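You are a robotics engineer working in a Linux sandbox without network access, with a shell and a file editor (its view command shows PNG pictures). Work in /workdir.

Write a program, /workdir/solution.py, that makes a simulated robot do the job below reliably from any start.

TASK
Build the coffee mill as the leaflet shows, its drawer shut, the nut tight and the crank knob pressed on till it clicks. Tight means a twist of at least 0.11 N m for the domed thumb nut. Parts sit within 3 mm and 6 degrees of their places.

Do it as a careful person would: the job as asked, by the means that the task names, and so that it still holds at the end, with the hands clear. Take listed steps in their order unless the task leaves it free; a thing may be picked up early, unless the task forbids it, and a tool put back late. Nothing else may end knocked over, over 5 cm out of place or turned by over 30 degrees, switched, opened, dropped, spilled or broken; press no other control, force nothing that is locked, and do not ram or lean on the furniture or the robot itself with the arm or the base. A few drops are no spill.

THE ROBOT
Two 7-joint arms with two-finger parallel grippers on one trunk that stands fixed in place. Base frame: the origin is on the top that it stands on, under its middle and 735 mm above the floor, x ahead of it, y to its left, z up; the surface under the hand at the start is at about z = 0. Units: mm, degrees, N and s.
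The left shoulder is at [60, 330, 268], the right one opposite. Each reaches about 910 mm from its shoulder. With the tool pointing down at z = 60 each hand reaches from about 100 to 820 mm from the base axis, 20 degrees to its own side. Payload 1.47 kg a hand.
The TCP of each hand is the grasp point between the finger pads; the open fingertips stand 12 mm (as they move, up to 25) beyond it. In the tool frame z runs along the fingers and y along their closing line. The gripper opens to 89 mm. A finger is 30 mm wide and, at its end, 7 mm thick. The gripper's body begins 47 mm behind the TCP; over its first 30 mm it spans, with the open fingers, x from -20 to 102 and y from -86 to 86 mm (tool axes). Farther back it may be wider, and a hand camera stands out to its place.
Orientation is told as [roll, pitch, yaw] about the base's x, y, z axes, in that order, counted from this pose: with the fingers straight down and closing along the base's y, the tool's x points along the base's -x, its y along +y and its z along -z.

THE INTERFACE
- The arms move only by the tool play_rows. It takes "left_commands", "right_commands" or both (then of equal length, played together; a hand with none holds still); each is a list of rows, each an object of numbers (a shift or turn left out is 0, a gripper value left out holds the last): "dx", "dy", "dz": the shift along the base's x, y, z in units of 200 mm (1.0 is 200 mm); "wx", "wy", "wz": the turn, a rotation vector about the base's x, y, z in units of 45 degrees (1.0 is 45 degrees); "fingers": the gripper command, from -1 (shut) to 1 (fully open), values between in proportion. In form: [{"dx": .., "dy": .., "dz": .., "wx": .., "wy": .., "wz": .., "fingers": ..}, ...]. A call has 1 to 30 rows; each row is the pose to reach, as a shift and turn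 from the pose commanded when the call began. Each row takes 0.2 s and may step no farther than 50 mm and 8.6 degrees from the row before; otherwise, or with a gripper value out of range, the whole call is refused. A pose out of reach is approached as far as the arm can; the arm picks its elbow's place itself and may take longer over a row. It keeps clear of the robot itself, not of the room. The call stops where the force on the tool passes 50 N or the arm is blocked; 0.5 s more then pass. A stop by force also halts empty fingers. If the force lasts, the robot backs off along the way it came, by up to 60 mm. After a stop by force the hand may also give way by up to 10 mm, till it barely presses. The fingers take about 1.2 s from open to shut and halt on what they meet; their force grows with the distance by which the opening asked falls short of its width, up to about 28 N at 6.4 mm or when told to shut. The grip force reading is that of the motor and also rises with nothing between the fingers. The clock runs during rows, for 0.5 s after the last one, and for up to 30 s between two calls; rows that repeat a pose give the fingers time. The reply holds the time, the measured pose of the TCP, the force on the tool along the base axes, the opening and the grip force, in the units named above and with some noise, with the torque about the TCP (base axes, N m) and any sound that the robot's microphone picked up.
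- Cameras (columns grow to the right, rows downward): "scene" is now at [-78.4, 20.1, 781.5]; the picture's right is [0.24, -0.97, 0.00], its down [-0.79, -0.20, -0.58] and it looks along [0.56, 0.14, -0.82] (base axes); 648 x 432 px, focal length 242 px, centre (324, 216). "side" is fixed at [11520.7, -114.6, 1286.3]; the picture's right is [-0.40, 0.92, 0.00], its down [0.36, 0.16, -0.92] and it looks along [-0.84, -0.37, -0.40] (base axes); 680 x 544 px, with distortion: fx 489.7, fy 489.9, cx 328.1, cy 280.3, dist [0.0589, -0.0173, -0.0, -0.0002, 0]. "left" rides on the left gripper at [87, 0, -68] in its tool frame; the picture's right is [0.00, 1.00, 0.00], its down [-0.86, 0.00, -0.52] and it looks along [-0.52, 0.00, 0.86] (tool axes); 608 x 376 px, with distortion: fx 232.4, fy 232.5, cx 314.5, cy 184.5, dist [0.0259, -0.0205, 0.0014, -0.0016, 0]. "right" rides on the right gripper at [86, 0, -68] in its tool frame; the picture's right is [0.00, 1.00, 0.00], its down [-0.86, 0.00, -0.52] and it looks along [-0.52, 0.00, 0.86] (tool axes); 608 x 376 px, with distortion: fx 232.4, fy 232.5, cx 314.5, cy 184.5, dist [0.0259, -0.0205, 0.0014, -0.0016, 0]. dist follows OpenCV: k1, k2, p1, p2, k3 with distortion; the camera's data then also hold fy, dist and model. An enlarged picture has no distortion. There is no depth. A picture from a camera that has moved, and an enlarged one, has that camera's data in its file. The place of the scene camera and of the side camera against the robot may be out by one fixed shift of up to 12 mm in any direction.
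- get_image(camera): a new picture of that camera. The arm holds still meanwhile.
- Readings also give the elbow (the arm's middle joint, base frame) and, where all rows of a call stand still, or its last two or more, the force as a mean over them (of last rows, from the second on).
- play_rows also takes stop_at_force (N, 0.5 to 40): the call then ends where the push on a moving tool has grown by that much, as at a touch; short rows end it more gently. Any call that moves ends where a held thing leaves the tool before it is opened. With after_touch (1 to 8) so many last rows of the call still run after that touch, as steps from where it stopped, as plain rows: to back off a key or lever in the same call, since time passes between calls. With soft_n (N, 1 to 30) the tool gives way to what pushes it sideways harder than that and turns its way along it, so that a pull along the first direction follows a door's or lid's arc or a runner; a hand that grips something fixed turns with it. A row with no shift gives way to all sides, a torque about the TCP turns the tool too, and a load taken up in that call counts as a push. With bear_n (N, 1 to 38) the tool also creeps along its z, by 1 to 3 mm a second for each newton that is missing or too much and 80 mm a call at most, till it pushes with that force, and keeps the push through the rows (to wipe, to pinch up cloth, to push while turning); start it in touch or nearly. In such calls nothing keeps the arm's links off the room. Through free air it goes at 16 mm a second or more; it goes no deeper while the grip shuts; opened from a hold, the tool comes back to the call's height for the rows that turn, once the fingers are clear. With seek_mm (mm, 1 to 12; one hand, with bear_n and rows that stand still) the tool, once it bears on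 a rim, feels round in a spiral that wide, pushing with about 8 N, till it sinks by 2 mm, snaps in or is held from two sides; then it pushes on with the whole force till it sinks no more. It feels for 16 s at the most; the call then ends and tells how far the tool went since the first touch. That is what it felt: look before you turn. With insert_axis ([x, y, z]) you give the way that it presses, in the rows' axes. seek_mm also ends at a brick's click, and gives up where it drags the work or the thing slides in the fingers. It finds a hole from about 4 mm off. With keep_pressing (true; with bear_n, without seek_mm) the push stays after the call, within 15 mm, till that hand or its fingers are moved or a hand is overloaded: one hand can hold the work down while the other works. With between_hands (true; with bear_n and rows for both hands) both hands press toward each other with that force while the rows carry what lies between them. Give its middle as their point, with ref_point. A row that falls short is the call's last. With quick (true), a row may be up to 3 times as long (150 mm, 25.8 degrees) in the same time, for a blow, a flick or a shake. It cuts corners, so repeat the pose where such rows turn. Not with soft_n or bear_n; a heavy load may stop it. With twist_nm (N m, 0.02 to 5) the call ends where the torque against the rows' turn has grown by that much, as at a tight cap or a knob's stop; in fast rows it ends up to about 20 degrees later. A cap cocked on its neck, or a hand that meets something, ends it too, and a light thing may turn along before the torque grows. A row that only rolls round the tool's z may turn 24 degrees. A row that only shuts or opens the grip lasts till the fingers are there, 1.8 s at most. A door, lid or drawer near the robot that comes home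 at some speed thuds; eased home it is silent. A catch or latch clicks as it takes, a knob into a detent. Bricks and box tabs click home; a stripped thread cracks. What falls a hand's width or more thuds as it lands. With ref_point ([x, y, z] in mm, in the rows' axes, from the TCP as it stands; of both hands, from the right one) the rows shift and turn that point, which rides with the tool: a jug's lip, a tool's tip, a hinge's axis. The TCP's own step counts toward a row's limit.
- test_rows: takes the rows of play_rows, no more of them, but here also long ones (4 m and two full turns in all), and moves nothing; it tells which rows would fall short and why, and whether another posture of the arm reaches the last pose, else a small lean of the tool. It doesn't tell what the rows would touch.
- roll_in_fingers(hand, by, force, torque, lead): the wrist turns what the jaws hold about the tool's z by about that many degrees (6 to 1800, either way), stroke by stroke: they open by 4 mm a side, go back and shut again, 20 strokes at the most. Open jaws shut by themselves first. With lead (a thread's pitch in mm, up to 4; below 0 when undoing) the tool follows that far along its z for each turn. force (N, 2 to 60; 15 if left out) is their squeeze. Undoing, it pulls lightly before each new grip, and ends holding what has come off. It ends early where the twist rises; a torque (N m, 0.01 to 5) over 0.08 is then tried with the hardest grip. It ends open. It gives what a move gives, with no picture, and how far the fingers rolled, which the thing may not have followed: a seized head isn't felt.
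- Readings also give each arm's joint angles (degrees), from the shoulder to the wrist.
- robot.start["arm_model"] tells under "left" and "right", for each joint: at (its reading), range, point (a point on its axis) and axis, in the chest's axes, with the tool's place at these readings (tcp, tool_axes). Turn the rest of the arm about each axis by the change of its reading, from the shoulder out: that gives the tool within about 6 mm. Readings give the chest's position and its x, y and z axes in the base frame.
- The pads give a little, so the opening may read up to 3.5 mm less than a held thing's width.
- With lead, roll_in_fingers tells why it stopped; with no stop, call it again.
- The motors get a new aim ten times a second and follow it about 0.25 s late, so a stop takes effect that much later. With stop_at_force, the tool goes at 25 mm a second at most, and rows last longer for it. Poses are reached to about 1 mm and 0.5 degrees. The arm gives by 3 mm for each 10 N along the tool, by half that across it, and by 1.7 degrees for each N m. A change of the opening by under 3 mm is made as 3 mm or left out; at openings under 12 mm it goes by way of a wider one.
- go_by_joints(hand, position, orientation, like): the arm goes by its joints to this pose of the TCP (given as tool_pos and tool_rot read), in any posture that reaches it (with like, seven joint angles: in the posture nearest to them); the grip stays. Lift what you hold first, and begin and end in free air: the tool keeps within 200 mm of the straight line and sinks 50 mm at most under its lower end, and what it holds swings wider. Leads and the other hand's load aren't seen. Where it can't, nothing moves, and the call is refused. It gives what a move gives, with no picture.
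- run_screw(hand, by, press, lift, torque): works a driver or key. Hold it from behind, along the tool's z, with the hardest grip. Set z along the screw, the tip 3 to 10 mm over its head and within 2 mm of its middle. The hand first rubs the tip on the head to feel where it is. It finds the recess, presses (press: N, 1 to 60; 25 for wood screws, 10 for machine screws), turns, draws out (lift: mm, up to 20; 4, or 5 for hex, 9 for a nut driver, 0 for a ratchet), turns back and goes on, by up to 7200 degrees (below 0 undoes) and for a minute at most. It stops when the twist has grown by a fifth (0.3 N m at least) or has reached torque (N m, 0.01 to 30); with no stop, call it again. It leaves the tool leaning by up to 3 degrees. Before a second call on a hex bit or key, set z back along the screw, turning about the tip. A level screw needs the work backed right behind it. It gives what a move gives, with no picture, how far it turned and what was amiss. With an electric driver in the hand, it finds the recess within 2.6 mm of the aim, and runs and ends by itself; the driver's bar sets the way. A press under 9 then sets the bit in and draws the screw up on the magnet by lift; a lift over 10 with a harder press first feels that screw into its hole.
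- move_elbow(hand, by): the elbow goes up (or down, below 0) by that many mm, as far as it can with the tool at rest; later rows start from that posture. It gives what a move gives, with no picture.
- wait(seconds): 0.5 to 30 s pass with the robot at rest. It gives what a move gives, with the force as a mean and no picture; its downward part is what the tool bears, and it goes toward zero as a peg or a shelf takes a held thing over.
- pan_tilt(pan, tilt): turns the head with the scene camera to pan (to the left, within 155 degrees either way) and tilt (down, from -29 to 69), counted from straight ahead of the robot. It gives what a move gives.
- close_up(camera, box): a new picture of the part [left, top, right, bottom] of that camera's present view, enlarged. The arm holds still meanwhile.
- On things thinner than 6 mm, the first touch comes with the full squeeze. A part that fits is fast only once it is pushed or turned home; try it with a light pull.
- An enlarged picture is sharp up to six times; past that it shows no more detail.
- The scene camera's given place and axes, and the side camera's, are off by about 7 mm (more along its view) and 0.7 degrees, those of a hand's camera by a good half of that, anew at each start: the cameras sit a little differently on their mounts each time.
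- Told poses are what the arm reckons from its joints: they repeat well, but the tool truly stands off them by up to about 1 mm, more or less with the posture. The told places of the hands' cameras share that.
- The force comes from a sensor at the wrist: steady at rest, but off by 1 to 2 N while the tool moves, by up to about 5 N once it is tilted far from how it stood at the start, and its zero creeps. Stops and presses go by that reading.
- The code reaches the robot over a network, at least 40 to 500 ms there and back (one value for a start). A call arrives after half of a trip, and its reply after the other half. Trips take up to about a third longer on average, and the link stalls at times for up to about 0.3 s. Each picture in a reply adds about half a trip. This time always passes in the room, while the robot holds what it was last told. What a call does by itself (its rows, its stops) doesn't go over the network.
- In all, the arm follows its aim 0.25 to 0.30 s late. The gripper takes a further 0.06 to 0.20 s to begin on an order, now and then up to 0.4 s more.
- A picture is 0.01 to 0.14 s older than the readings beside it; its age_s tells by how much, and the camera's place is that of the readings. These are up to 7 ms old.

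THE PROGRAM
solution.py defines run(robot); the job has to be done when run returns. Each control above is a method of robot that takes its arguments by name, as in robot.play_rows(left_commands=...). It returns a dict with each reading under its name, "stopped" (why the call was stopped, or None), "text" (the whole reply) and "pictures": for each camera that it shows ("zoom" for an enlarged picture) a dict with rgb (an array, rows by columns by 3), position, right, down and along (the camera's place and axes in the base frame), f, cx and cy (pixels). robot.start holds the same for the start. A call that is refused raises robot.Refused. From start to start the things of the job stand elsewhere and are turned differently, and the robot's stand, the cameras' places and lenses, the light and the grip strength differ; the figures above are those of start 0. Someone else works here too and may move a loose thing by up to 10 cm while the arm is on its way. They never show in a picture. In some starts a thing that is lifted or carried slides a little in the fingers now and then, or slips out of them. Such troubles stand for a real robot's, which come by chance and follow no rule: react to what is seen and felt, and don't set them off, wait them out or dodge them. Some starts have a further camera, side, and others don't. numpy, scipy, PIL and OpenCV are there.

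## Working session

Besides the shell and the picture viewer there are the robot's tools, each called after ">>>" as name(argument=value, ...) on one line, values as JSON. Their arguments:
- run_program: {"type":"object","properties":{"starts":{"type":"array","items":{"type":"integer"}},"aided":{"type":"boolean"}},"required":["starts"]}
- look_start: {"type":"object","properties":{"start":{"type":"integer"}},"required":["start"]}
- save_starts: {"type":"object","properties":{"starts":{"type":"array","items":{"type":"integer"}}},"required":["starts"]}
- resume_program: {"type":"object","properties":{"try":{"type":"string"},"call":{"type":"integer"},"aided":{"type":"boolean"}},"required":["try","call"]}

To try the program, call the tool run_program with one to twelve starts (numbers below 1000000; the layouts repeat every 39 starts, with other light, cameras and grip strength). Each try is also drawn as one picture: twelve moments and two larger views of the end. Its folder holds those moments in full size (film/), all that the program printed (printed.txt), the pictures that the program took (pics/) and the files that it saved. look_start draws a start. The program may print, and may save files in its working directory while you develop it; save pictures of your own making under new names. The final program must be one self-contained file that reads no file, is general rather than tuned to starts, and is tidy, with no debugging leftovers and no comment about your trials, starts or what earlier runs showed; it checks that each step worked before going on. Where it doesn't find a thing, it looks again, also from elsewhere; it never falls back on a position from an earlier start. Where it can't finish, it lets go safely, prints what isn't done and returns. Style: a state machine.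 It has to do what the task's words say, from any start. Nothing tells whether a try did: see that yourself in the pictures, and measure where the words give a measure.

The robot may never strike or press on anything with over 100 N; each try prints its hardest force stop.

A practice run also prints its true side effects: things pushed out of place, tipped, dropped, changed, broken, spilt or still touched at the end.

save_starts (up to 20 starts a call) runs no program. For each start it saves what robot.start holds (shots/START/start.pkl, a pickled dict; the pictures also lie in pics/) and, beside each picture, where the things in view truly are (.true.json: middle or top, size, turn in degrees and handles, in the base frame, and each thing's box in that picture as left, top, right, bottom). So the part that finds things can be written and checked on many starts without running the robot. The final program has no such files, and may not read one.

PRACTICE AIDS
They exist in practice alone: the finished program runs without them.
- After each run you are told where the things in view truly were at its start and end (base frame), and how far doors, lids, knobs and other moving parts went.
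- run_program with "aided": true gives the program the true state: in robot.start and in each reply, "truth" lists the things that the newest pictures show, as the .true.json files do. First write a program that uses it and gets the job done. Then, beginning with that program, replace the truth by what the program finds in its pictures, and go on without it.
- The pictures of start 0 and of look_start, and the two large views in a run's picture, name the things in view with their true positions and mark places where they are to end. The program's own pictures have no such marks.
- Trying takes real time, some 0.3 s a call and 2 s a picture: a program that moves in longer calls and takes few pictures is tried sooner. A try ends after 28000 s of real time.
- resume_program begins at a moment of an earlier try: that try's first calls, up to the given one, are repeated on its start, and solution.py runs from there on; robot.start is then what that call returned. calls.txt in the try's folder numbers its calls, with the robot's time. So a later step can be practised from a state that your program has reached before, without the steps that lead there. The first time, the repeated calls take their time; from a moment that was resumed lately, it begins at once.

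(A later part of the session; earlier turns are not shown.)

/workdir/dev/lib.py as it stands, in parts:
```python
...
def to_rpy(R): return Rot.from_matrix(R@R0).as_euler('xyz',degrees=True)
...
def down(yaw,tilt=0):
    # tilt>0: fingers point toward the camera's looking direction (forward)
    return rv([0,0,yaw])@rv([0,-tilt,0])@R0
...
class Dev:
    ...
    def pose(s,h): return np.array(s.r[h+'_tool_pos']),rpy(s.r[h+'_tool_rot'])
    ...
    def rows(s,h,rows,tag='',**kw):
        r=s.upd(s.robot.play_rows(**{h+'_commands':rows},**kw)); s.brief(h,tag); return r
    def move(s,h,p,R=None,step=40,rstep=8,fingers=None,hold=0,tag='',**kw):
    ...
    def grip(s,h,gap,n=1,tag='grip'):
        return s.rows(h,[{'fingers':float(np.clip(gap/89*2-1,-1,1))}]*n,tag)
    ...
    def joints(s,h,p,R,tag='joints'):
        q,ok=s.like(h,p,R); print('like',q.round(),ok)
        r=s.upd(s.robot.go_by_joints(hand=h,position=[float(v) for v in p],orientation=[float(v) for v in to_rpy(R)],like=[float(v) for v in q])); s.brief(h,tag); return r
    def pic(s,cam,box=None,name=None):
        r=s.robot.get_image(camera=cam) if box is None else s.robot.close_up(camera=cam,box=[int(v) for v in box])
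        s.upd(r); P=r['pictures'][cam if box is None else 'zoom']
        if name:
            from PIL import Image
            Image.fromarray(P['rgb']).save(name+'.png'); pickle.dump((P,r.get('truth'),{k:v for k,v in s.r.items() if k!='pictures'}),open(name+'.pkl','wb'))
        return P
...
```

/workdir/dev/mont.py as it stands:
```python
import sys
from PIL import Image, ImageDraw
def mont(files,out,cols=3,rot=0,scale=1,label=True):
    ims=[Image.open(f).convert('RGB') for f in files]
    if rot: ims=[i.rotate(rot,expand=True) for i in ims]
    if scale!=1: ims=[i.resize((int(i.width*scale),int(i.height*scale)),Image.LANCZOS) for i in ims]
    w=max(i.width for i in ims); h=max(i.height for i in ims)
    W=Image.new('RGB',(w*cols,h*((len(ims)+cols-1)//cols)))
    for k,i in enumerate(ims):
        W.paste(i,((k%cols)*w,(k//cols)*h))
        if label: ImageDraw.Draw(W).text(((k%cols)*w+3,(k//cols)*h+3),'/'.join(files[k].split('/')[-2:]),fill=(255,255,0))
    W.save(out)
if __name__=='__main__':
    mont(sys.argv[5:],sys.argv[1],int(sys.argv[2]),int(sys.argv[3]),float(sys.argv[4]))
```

View /tmp/a.png

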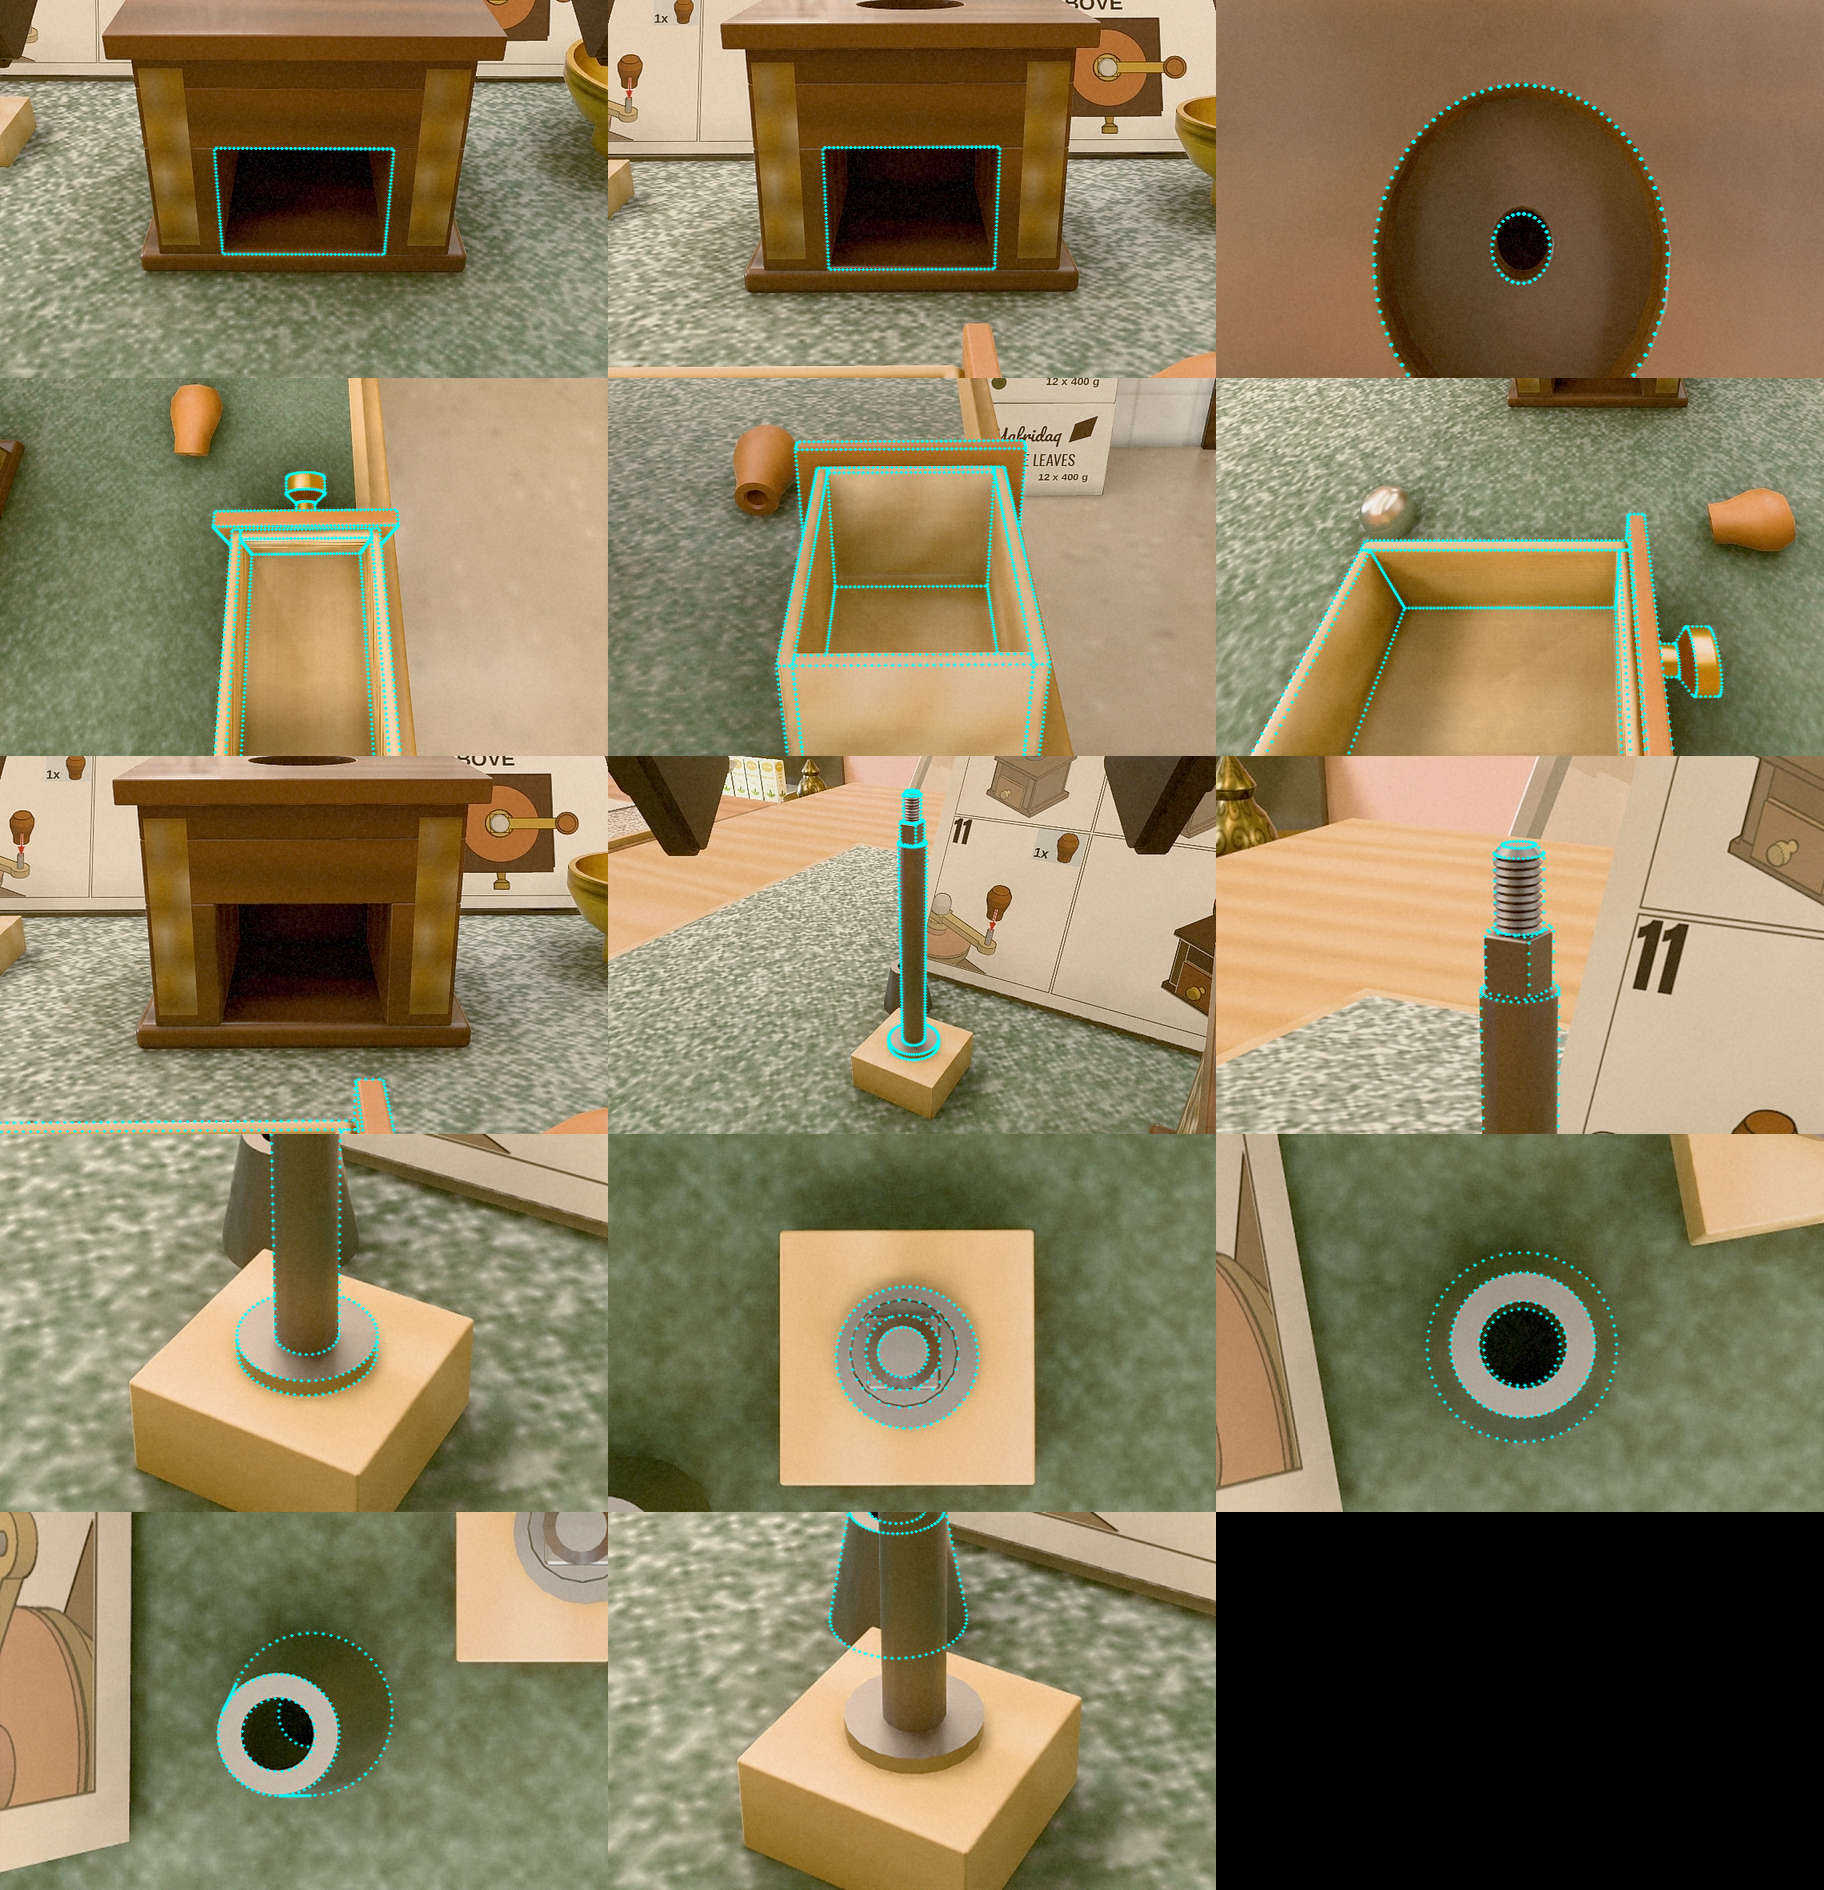

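View /tmp/b.png

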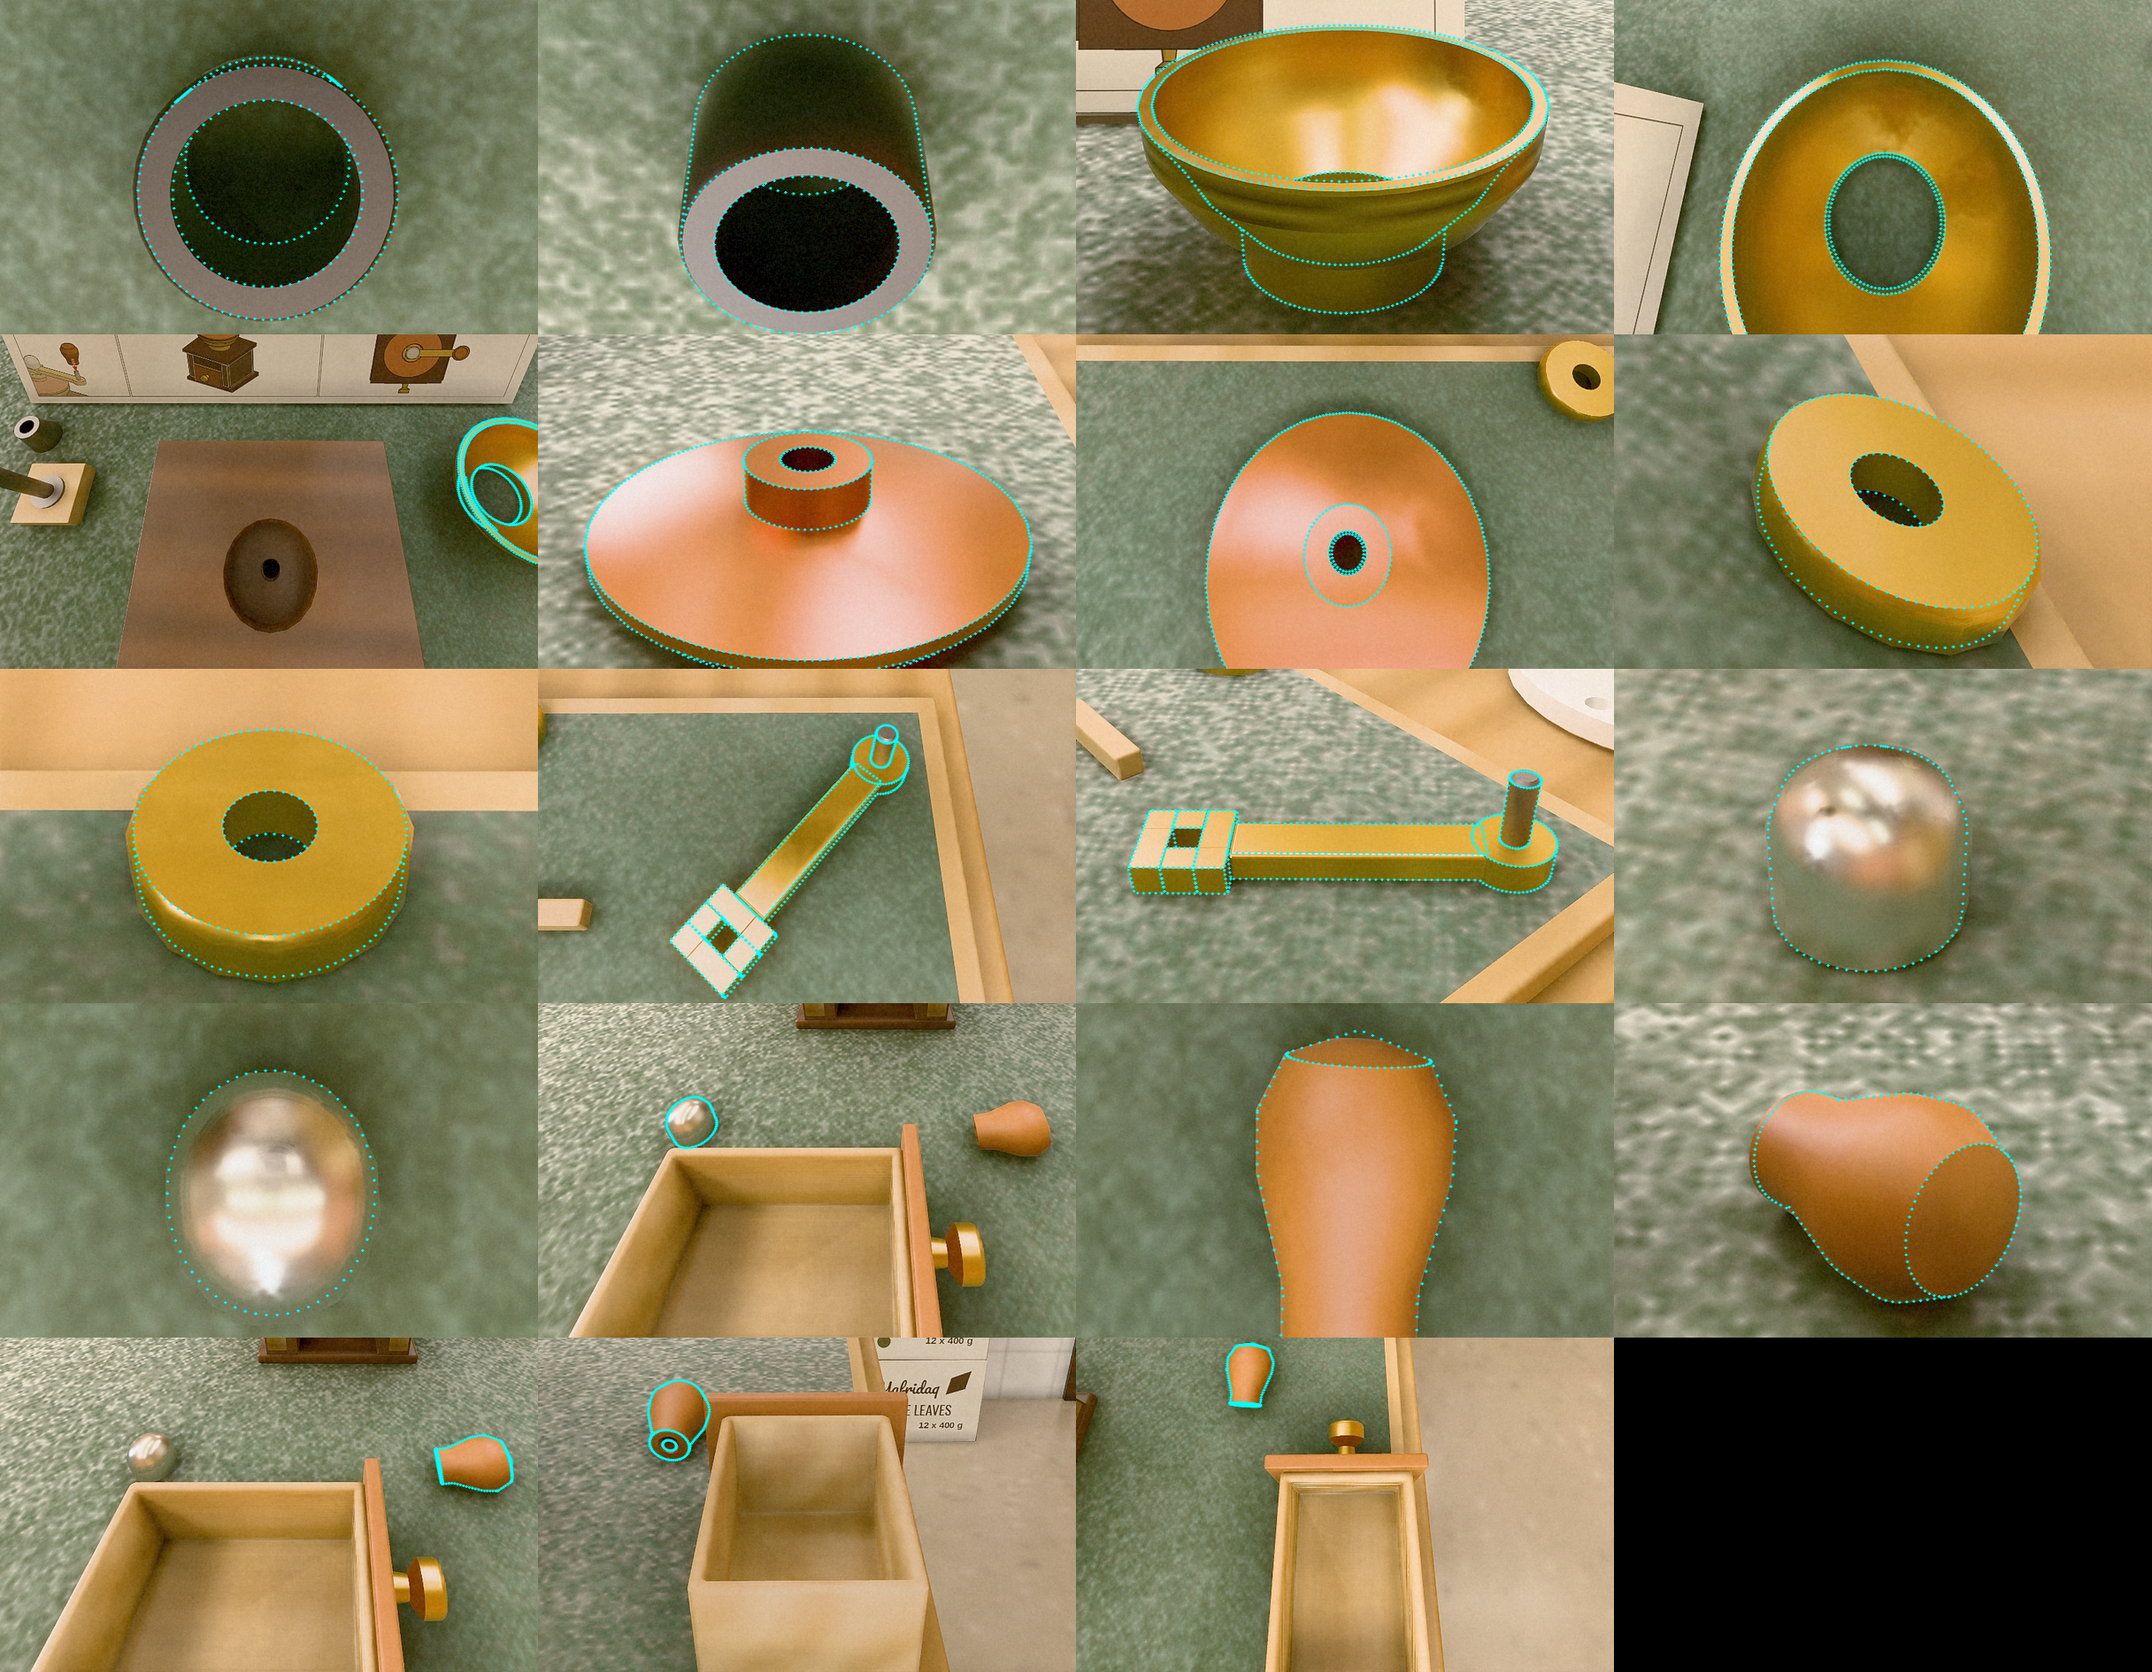

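```bash
cd /workdir; cat >> dev/lib.py <<'E'
def tip(g): return 12+np.sqrt(55**2-(g/2-9)**2)-42.04
def fine(D,h,p,R=None,n=3,tag='fine'):
    for i in range(n):
        p0,Ra=D.pose(h)
        if np.linalg.norm(p0-p)<0.2: break
        D.move(h,p,R,tag=tag)
def turn_to(D,h,p,yaw,tilt=0,az=0):
    y0=(to_rpy(D.pose(h)[1])[2]-az)%360; y1=(yaw-az)%360; p0=D.pose(h)[0]
    if abs(y1-y0)>150: D.move(h,(p0+p)/2,down(az+(y0+y1)/2))
    D.move(h,p,down(yaw,tilt))
E
cat > solution.py <<'E'
import sys; sys.path.insert(0,'/workdir/dev')
from lib import *
Z=8.7
def run(robot):
    D=Dev(robot); h='left'
    D.move('right',[400,-330,380])
    D.move('left',[450,330,330])
    D.joints('left',[500,300,250],down(-90))
    print('--- small steps')
    for d in (0.2,0.2,0.2,0.5,0.5,-0.2,-0.2,-0.2,-0.5,-0.5,1,-1):
        D.rows(h,[{'dx':d/200}],tag=f'dx {d}')
    for d in (0.3,0.3,0.3,-0.3,-0.3,-0.3):
        D.rows(h,[{'dy':d/200}],tag=f'dy {d}')
    print('--- drawer')
    g=np.array([544.7+20,353.8,Z+24+tip(59)])
    turn_to(D,h,g+[0,0,100],180)
    D.move(h,g,fingers=0.8); fine(D,h,g)
    D.grip(h,0); D.move(h,g+[0,0,60],hold=3); D.pic(h,name='held')
    face=152.1+52
    p=np.array([555.5,face+74+15,g[2]+11])
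    D.move(h,p+[0,0,50],down(270)); D.move(h,p); fine(D,h,p,down(270)); D.pic(h,name='before')
    D.move(h,p+[0,-62,0],stop_at_force=5,step=4,tag='insert'); D.pic(h,name='in')
    D.grip(h,80); p=D.pose(h)[0]; D.move(h,p+[0,0,50]); D.pic(h,name='released')
    D.move(h,[555.5,face+47+26+15+20,p[2]+50],fingers=-1); 
    D.move(h,[555.5,face+47+26+15+20,Z+22+24])
    D.move(h,[555.5,face+26+15-5,Z+22+24],stop_at_force=6,step=3,tag='push'); D.pic(h,name='pushed')
    D.move(h,[555.5,face+70,Z+46]); D.move(h,[555.5,face+70,220],fingers=1); D.pic(h,name='after')
    print(D.T['grounds drawer'],D.T['inlaid mill case'])
    print('--- spindle')
    g=np.array([715.6,106.8,Z+127-40+tip(10)])
    D.move(h,g+[0,0,80],fingers=-0.2); D.move(h,g); fine(D,h,g,down(270)); D.grip(h,0)
    D.move(h,g+[0,0,25],step=3,stop_at_force=10,tag='lift'); D.move(h,g+[0,0,110],hold=3); D.pic(h,name='sp_held')
    p=np.array([555.5,152.1,g[2]+110]); D.move(h,p); p[2]=g[2]+80+3; D.move(h,p); fine(D,h,p,down(270)); D.pic(h,name='sp_over')
    D.move(h,p-[0,0,30],stop_at_force=5,step=2,tag='insert'); D.pic(h,name='sp_in')
    D.grip(h,40); D.move(h,D.pose(h)[0]+[0,0,60]); D.pic(h,name='sp_rel')
    print(D.T['mill spindle'])
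E
```

```text
(no output)
```

>>> run_program(starts=[0], aided=true)

```text
start 0: the program ran to its end; ended at 104 s after 67 calls; force stops 2, the hardest at 50 N; side effects: none; picture: runs/008_start0/film.png
truly, at the start (base frame, mm): grounds drawer middle [578.0, 355.0, 34.0], turned -90.0 degrees; mill spindle middle [715.0, 108.0, 73.0], turned 180.0 degrees; cone burr middle [745.0, 62.0, 22.0], turned -176.0 degrees; ring burr middle [863.0, 302.0, 24.0], turned -93.0 degrees; bean hopper middle [385.0, 108.0, 31.0], turned 180.0 degrees; copper hopper lid middle [244.0, 122.0, 21.0], turned -94.0 degrees; setting ring middle [183.0, 219.0, 13.0], turned 13.0 degrees; mill crank middle [228.0, 336.0, 22.0], turned 139.0 degrees; domed thumb nut middle [657.0, 290.0, 19.0], turned 46.0 degrees; wooden crank knob middle [484.0, 296.0, 21.0], turned -92.0 degrees; coffee mill leaflet middle [555.0, -63.0, 142.0], turned 180.0 degrees; inlaid mill case middle [555.0, 152.0, 58.0], turned 180.0 degrees; coffee mill board middle [555.0, 108.0, 14.0], turned 180.0 degrees
truly, at the end (base frame, mm): grounds drawer middle [554.0, 245.0, 34.0], turned 0.0 degrees; mill spindle middle [555.0, 153.0, 133.0], turned -175.0 degrees; cone burr middle [745.0, 62.0, 22.0], turned -176.0 degrees; ring burr middle [863.0, 302.0, 24.0], turned -93.0 degrees; bean hopper middle [385.0, 108.0, 31.0], turned 180.0 degrees; copper hopper lid middle [244.0, 122.0, 21.0], turned -94.0 degrees; setting ring middle [183.0, 219.0, 13.0], turned 13.0 degrees; mill crank middle [228.0, 336.0, 22.0], turned 139.0 degrees; domed thumb nut middle [657.0, 290.0, 19.0], turned 46.0 degrees; wooden crank knob middle [484.0, 296.0, 21.0], turned -92.0 degrees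; inlaid mill case middle [555.0, 152.0, 58.0], turned 180.0 degrees; coffee mill board middle [555.0, 108.0, 14.0], turned 180.0 degrees; coffee mill leaflet middle [555.0, -63.0, 142.0], turned 180.0 degrees
.1, -0.5] M [0.0, 0.04, -0.01] gap 10.1 gf 28.5 q [21.0, 53.5, -4.8, 50.5, 4.2, 76.3, 106.8] stop None ['stops so far: 2, the hardest at 50 N']
 t 87.3 left [714.0, 106.7, 229.8] [0.2, 0.2, -90.3] F [-0.1, -0.1, -0.6] M [0.01, -0.01, 0.0] gap 10.1 gf 27.6 q [17.7, 60.7, 5.4, 23.6, -5.0, 95.6, 109.6] stop None ['stops so far: 2, the hardest at 50 N']
 t 90.2 left [556.8, 152.3, 230.7] [-0.1, 0.2, -90.1] F [0.0, 0.1, -0.8] M [-0.02, -0.01, -0.01] gap 10.1 gf 27.5 q [12.2, 11.2, 8.2, 102.8, -1.8, 66.3, 110.8] stop None ['stops so far: 2, the hardest at 50 N']
 t 91.6 left [555.2, 151.9, 204.0] [-0.1, 0.2, -90.2] F [0.1, 0.1, -0.6] M [-0.02, 0.01, 0.01] gap 10.1 gf 27.9 q [12.4, 12.1, 8.1, 106.0, -2.0, 62.2, 111.1] stop None ['stops so far: 2, the hardest at 50 N']
fine t 92.7 left [555.6, 151.7, 203.5] [-0.1, 0.2, -90.2] F [0.2, 0.0, -0.6] M [-0.01, 0.02, 0.0] gap 10.1 gf 27.9 q [12.4, 12.2, 8.1, 106.0, -2.1, 62.1, 111.1] stop None ['stops so far: 2, the hardest at 50 N']
fine t 93.8 left [556.0, 152.7, 203.2] [0.0, -0.3, -89.7] F [0.0, -0.1, -0.6] M [0.01, 0.0, 0.0] gap 10.1 gf 28.0 q [12.2, 12.0, 8.0, 106.4, -1.5, 61.6, 111.1] stop None ['stops so far: 2, the hardest at 50 N']
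fine t 94.9 left [555.4, 152.1, 203.4] [-0.2, 0.2, -90.2] F [0.2, -0.1, -0.5] M [0.0, 0.02, 0.0] gap 10.1 gf 27.9 q [12.4, 12.2, 8.1, 106.0, -2.0, 62.1, 111.1] stop None ['stops so far: 2, the hardest at 50 N']
insert t 99.5 left [555.9, 151.5, 181.2] [-0.2, 0.2, -90.2] F [0.0, 0.0, 0.4] M [0.01, 0.05, 0.01] gap 10.1 gf 27.6 q [12.5, 13.6, 7.9, 108.0, -2.3, 58.8, 111.2] stop stopped in row 14 (left hand): the force on the tool changed by as much as was asked; the commanded pose now lies on the row's line, as far along as the tool got ['stops so far: 2, the hardest at 50 N', "stopped in row 14 (left hand): the force on the tool changed by as much as was asked; the commanded pose now lies on the row's line, as far along as the tool got"]
grip t 101.9 left [555.9, 151.5, 181.1] [-0.2, 0.2, -90.2] F [0.1, -0.1, 0.0] M [0.02, 0.0, 0.0] gap 40.2 gf 0.0 q [12.5, 13.6, 7.9, 107.9, -2.3, 58.8, 111.2] stop None ['stops so far: 2, the hardest at 50 N']
 t 103.2 left [555.0, 152.1, 241.2] [0.1, 0.1, -90.2] F [0.3, 0.1, -0.4] M [-0.02, 0.04, 0.0] gap 40.2 gf 0.1 q [12.5, 10.3, 7.9, 102.2, -1.7, 67.5, 110.8] stop None ['stops so far: 2, the hardest at 50 N']
{'name': 'mill spindle', 'centre': [555.0, 153.0, 133.0], 'size': [22.0, 22.0, 125.0], 'yaw': -175.0, 'tilt': 0, 'foot_top_z': [71.0, 196.0]}
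```

```bash
cd /workdir; cd $(ls -d runs/*/ | tail -1); pwd; sed 's/ q \[[^]]*\]//' printed.txt | cut -c1-260; python3 /workdir/dev/mont.py /tmp/a.png 3 180 1 held.png before.png in.png released.png pushed.png after.png sp_held.png sp_over.png sp_in.png sp_rel.png
```

```text
/workdir/runs/008_start0
 t 3.2 right [400.4, -328.8, 380.1] [0.0, 0.0, 0.0] F [-0.1, -0.1, -0.1] M [0.01, -0.02, 0.0] gap 88.9 gf 0.1 stop None []
 t 4.7 left [450.5, 330.4, 330.2] [0.0, 0.1, 0.0] F [0.4, 0.2, 0.0] M [-0.03, 0.05, 0.0] gap 88.9 gf 0.0 stop None []
like [  4.  -6.   0. 120.  -0.  66.  94.] True
joints t 10.9 left [500.2, 300.3, 249.9] [-0.1, 0.0, -90.2] F [0.1, 0.0, 0.1] M [0.0, 0.02, -0.01] gap 88.9 gf 0.0 stop None []
--- small steps
dx 0.2 t 12.1 left [500.4, 300.2, 250.3] [0.0, 0.0, -90.3] F [0.0, 0.0, 0.1] M [0.0, 0.0, 0.0] gap 88.9 gf 0.0 stop None []
dx 0.2 t 13.2 left [500.4, 300.2, 250.3] [0.0, 0.0, -90.3] F [0.1, -0.1, -0.1] M [0.02, 0.01, 0.0] gap 88.9 gf 0.1 stop None []
dx 0.2 t 14.4 left [500.4, 300.2, 250.3] [0.0, 0.0, -90.3] F [0.0, 0.0, 0.0] M [-0.01, 0.01, 0.0] gap 88.9 gf 0.0 stop None []
dx 0.5 t 15.6 left [501.4, 300.7, 250.3] [0.0, 0.0, -90.3] F [-0.1, 0.0, -0.1] M [0.0, -0.02, 0.0] gap 88.9 gf 0.0 stop None []
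dx 0.5 t 16.7 left [501.3, 300.6, 250.3] [0.0, 0.0, -90.3] F [0.0, -0.1, -0.2] M [0.0, 0.0, 0.0] gap 88.9 gf 0.1 stop None []
dx -0.2 t 17.8 left [501.3, 300.6, 250.3] [0.0, 0.0, -90.3] F [0.0, -0.1, -0.1] M [0.0, -0.01, 0.0] gap 88.9 gf 0.1 stop None []
dx -0.2 t 19.0 left [501.3, 300.6, 250.3] [0.0, 0.0, -90.2] F [0.0, 0.1, -0.1] M [-0.02, -0.01, 0.0] gap 88.9 gf 0.0 stop None []
dx -0.2 t 20.2 left [501.3, 300.6, 250.3] [0.0, 0.0, -90.3] F [0.0, 0.0, -0.1] M [0.0, -0.01, -0.01] gap 88.9 gf 0.0 stop None []
dx -0.5 t 21.3 left [500.0, 300.2, 250.1] [0.0, 0.0, -90.3] F [0.0, 0.1, -0.2] M [-0.02, 0.0, 0.0] gap 88.9 gf 0.1 stop None []
dx -0.5 t 22.4 left [500.1, 300.3, 250.1] [0.0, 0.0, -90.3] F [-0.1, 0.1, -0.1] M [-0.01, -0.01, 0.0] gap 88.9 gf 0.1 stop None []
dx 1 t 23.6 left [501.5, 300.6, 250.2] [0.0, 0.0, -90.3] F [0.0, 0.1, -0.1] M [-0.01, 0.01, 0.0] gap 88.9 gf 0.1 stop None []
dx -1 t 24.8 left [500.3, 300.1, 250.2] [0.0, 0.0, -90.3] F [0.1, -0.1, 0.0] M [0.01, 0.01, 0.0] gap 88.9 gf 0.0 stop None []
dy 0.3 t 26.0 left [500.4, 300.2, 250.2] [0.0, 0.0, -90.3] F [0.0, 0.0, -0.1] M [-0.01, 0.0, 0.0] gap 88.9 gf 0.0 stop None []
dy 0.3 t 27.1 left [500.4, 300.2, 250.2] [0.0, 0.0, -90.3] F [0.2, -0.1, -0.1] M [0.01, 0.02, -0.01] gap 88.9 gf 0.1 stop None []
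dy 0.3 t 28.2 left [500.0, 301.1, 250.1] [0.0, 0.0, -90.2] F [0.1, -0.2, -0.1] M [0.03, 0.01, -0.01] gap 88.9 gf 0.1 stop None []
dy -0.3 t 29.3 left [500.0, 301.0, 250.1] [0.0, 0.0, -90.3] F [0.0, 0.0, -0.1] M [0.01, 0.0, 0.0] gap 88.9 gf 0.1 stop None []
dy -0.3 t 30.4 left [500.4, 300.1, 250.0] [0.0, 0.0, -90.3] F [0.0, 0.0, -0.1] M [-0.01, -0.01, 0.0] gap 88.9 gf 0.1 stop None []
dy -0.3 t 31.5 left [500.3, 300.2, 250.0] [0.0, 0.0, -90.3] F [0.0, -0.1, -0.3] M [0.01, 0.0, 0.0] gap 88.9 gf 0.0 stop None []
--- drawer
 t 34.8 left [564.2, 353.7, 153.9] [-0.1, 0.0, -179.8] F [-0.2, 0.1, -0.3] M [-0.02, -0.01, -0.02] gap 88.9 gf 0.0 stop None []
 t 36.3 left [565.1, 353.5, 53.0] [-0.1, -0.2, -179.7] F [0.0, 0.2, 0.2] M [-0.02, -0.01, 0.0] gap 80.0 gf 0.0 stop None []
fine t 37.5 left [564.8, 353.5, 54.1] [-0.1, -0.1, -179.7] F [0.1, 0.0, -0.2] M [0.0, 0.02, 0.0] gap 80.0 gf 0.0 stop None []
fine t 38.6 left [564.6, 354.6, 54.0] [-0.1, -0.2, -179.7] F [0.1, 0.0, -0.2] M [0.0, 0.01, 0.01] gap 80.0 gf 0.1 stop None []
fine t 39.7 left [564.8, 353.4, 52.9] [-0.1, -0.2, -179.8] F [0.2, -0.1, -0.2] M [0.01, 0.02, 0.0] gap 80.0 gf 0.0 stop None []
grip t 41.9 left [564.8, 353.7, 53.2] [-0.1, -0.1, -179.7] F [-0.1, 0.0, 0.0] M [-0.02, -0.03, 0.0] gap 58.9 gf 27.1 stop None []
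 t 43.9 left [564.0, 353.7, 114.2] [-0.1, -0.2, -179.7] F [0.1, 0.0, -0.9] M [-0.01, 0.02, -0.01] gap 58.9 gf 28.2 stop None []
 t 47.8 left [556.0, 292.7, 114.5] [0.1, 0.0, -90.1] F [0.1, 0.0, -0.6] M [-0.01, 0.02, 0.0] gap 58.9 gf 27.1 stop None []
 t 49.2 left [555.8, 294.1, 65.0] [0.1, 0.0, -90.2] F [0.0, 0.1, -0.7] M [-0.02, -0.01, 0.0] gap 58.9 gf 27.4 stop None []
fine t 50.3 left [554.5, 292.6, 64.7] [0.1, 0.0, -89.8] F [0.3, 0.1, -0.7] M [-0.03, 0.04, -0.01] gap 58.9 gf 27.3 stop None []
fine t 51.5 left [556.0, 293.0, 64.7] [0.1, 0.0, -89.7] F [0.0, -0.1, -0.8] M [0.01, 0.01, 0.0] gap 58.9 gf 27.1 stop None []
fine t 52.6 left [556.0, 292.9, 64.5] [0.0, 0.5, -90.3] F [0.0, 0.0, -0.8] M [0.0, -0.01, 0.01] gap 58.9 gf 27.2 stop None []
insert t 57.5 left [555.0, 231.7, 64.4] [0.0, 0.5, -90.1] F [0.3, 1.3, -1.0] M [-0.03, 0.0, 0.06] gap 58.9 gf 27.2 stop None []
grip t 60.0 left [555.0, 231.6, 64.3] [0.0, 0.5, -90.1] F [0.0, 0.0, -0.4] M [-0.01, 0.0, 0.0] gap 80.0 gf 0.1 stop None []
 t 61.3 left [555.0, 231.2, 114.4] [-0.2, 0.3, -90.1] F [-0.2, 0.1, -0.2] M [-0.01, -0.03, 0.01] gap 80.0 gf 0.1 stop None []
 t 63.4 left [555.5, 311.8, 114.4] [-0.1, 0.2, -90.2] F [0.1, 0.1, 0.2] M [-0.02, 0.01, -0.02] gap 14.4 gf 0.9 stop None []
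 t 65.0 left [555.2, 312.1, 77.9] [-0.5, 0.1, -90.1] F [-0.4, 0.6, 3.2] M [-0.04, -0.07, -0.01] gap 5.5 gf 0.0 stop stopped in row 2 (left hand): the force on the tool passed its limit at 50 N (the readings are from after the stop); the commanded pose is now t
push t 66.7 left [555.9, 308.5, 78.4] [0.0, 0.1, -90.0] F [0.8, -1.0, 2.0] M [-0.04, -0.03, 0.0] gap 5.9 gf 0.5 stop stopped in row 4 (left hand): the force on the tool changed by as much as was asked; the commanded pose now lies on the row's line, as far alon
 t 68.8 left [558.9, 302.1, 78.0] [0.1, 0.5, -89.1] F [-0.9, -0.6, 1.9] M [-0.03, 0.02, 0.0] gap 5.9 gf 0.8 stop stopped in row 2 (left hand): the force on the tool passed its limit at 50 N (the readings are from after the stop); the commanded pose is now the 
 t 70.7 left [555.3, 275.2, 220.8] [0.6, 0.4, -89.0] F [0.0, 0.0, 0.0] M [0.0, 0.0, 0.0] gap 88.5 gf 0.0 stop None ['stops so far: 2, the hardest at 50 N']
{'name': 'grounds drawer', 'centre': [554.0, 245.0, 34.0], 'size': [72.0, 120.0, 50.0], 'yaw': 0.0, 'tilt': 0, 'foot_top_z': [9.0, 59.0]} {'name': 'inlaid mill case', 'centre': [555.0, 152.0, 58.0], 'size': [124.0, 118.0, 98.0], 'yaw': 180.0, 'tilt': 0, 'foot_
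--- spindle
 t 74.4 left [716.7, 107.3, 200.5] [0.4, 0.4, -89.3] F [0.0, 0.0, -0.2] M [0.0, 0.0, 0.0] gap 35.5 gf 0.0 stop None ['stops so far: 2, the hardest at 50 N']
 t 76.6 left [715.4, 105.5, 119.4] [0.3, 0.4, -89.3] F [0.1, -0.1, -0.1] M [0.02, 0.02, 0.0] gap 35.5 gf 0.1 stop None ['stops so far: 2, the hardest at 50 N']
fine t 77.9 left [715.7, 107.7, 120.7] [0.1, -0.1, -89.8] F [0.2, 0.4, 0.0] M [-0.02, 0.02, 0.0] gap 35.5 gf 0.0 stop None ['stops so far: 2, the hardest at 50 N']
fine t 79.0 left [715.4, 106.0, 119.8] [0.2, 0.0, -89.9] F [0.1, -0.1, 0.0] M [0.01, 0.02, 0.0] gap 35.5 gf 0.1 stop None ['stops so far: 2, the hardest at 50 N']
fine t 80.2 left [715.5, 107.4, 121.7] [-0.2, -0.1, -90.3] F [0.1, 0.3, 0.2] M [-0.03, 0.02, 0.01] gap 35.5 gf 0.0 stop None ['stops so far: 2, the hardest at 50 N']
grip t 81.9 left [715.4, 107.2, 121.3] [-0.2, -0.1, -90.3] F [0.2, 0.2, 0.0] M [-0.02, 0.02, 0.0] gap 10.1 gf 27.7 stop None ['stops so far: 2, the hardest at 50 N']
lift t 84.6 left [715.9, 106.9, 145.8] [-0.3, -0.1, -90.3] F [0.2, -0.1, -0.5] M [0.0, 0.04, -0.01] gap 10.1 gf 28.5 stop None ['stops so far: 2, the hardest at 50 N']
 t 87.3 left [714.0, 106.7, 229.8] [0.2, 0.2, -90.3] F [-0.1, -0.1, -0.6] M [0.01, -0.01, 0.0] gap 10.1 gf 27.6 stop None ['stops so far: 2, the hardest at 50 N']
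 t 90.2 left [556.8, 152.3, 230.7] [-0.1, 0.2, -90.1] F [0.0, 0.1, -0.8] M [-0.02, -0.01, -0.01] gap 10.1 gf 27.5 stop None ['stops so far: 2, the hardest at 50 N']
 t 91.6 left [555.2, 151.9, 204.0] [-0.1, 0.2, -90.2] F [0.1, 0.1, -0.6] M [-0.02, 0.01, 0.01] gap 10.1 gf 27.9 stop None ['stops so far: 2, the hardest at 50 N']
fine t 92.7 left [555.6, 151.7, 203.5] [-0.1, 0.2, -90.2] F [0.2, 0.0, -0.6] M [-0.01, 0.02, 0.0] gap 10.1 gf 27.9 stop None ['stops so far: 2, the hardest at 50 N']
fine t 93.8 left [556.0, 152.7, 203.2] [0.0, -0.3, -89.7] F [0.0, -0.1, -0.6] M [0.01, 0.0, 0.0] gap 10.1 gf 28.0 stop None ['stops so far: 2, the hardest at 50 N']
fine t 94.9 left [555.4, 152.1, 203.4] [-0.2, 0.2, -90.2] F [0.2, -0.1, -0.5] M [0.0, 0.02, 0.0] gap 10.1 gf 27.9 stop None ['stops so far: 2, the hardest at 50 N']
insert t 99.5 left [555.9, 151.5, 181.2] [-0.2, 0.2, -90.2] F [0.0, 0.0, 0.4] M [0.01, 0.05, 0.01] gap 10.1 gf 27.6 stop stopped in row 14 (left hand): the force on the tool changed by as much as was asked; the commanded pose now lies on the row's line, as far
grip t 101.9 left [555.9, 151.5, 181.1] [-0.2, 0.2, -90.2] F [0.1, -0.1, 0.0] M [0.02, 0.0, 0.0] gap 40.2 gf 0.0 stop None ['stops so far: 2, the hardest at 50 N']
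 t 103.2 left [555.0, 152.1, 241.2] [0.1, 0.1, -90.2] F [0.3, 0.1, -0.4] M [-0.02, 0.04, 0.0] gap 40.2 gf 0.1 stop None ['stops so far: 2, the hardest at 50 N']
{'name': 'mill spindle', 'centre': [555.0, 153.0, 133.0], 'size': [22.0, 22.0, 125.0], 'yaw': -175.0, 'tilt': 0, 'foot_top_z': [71.0, 196.0]}
```

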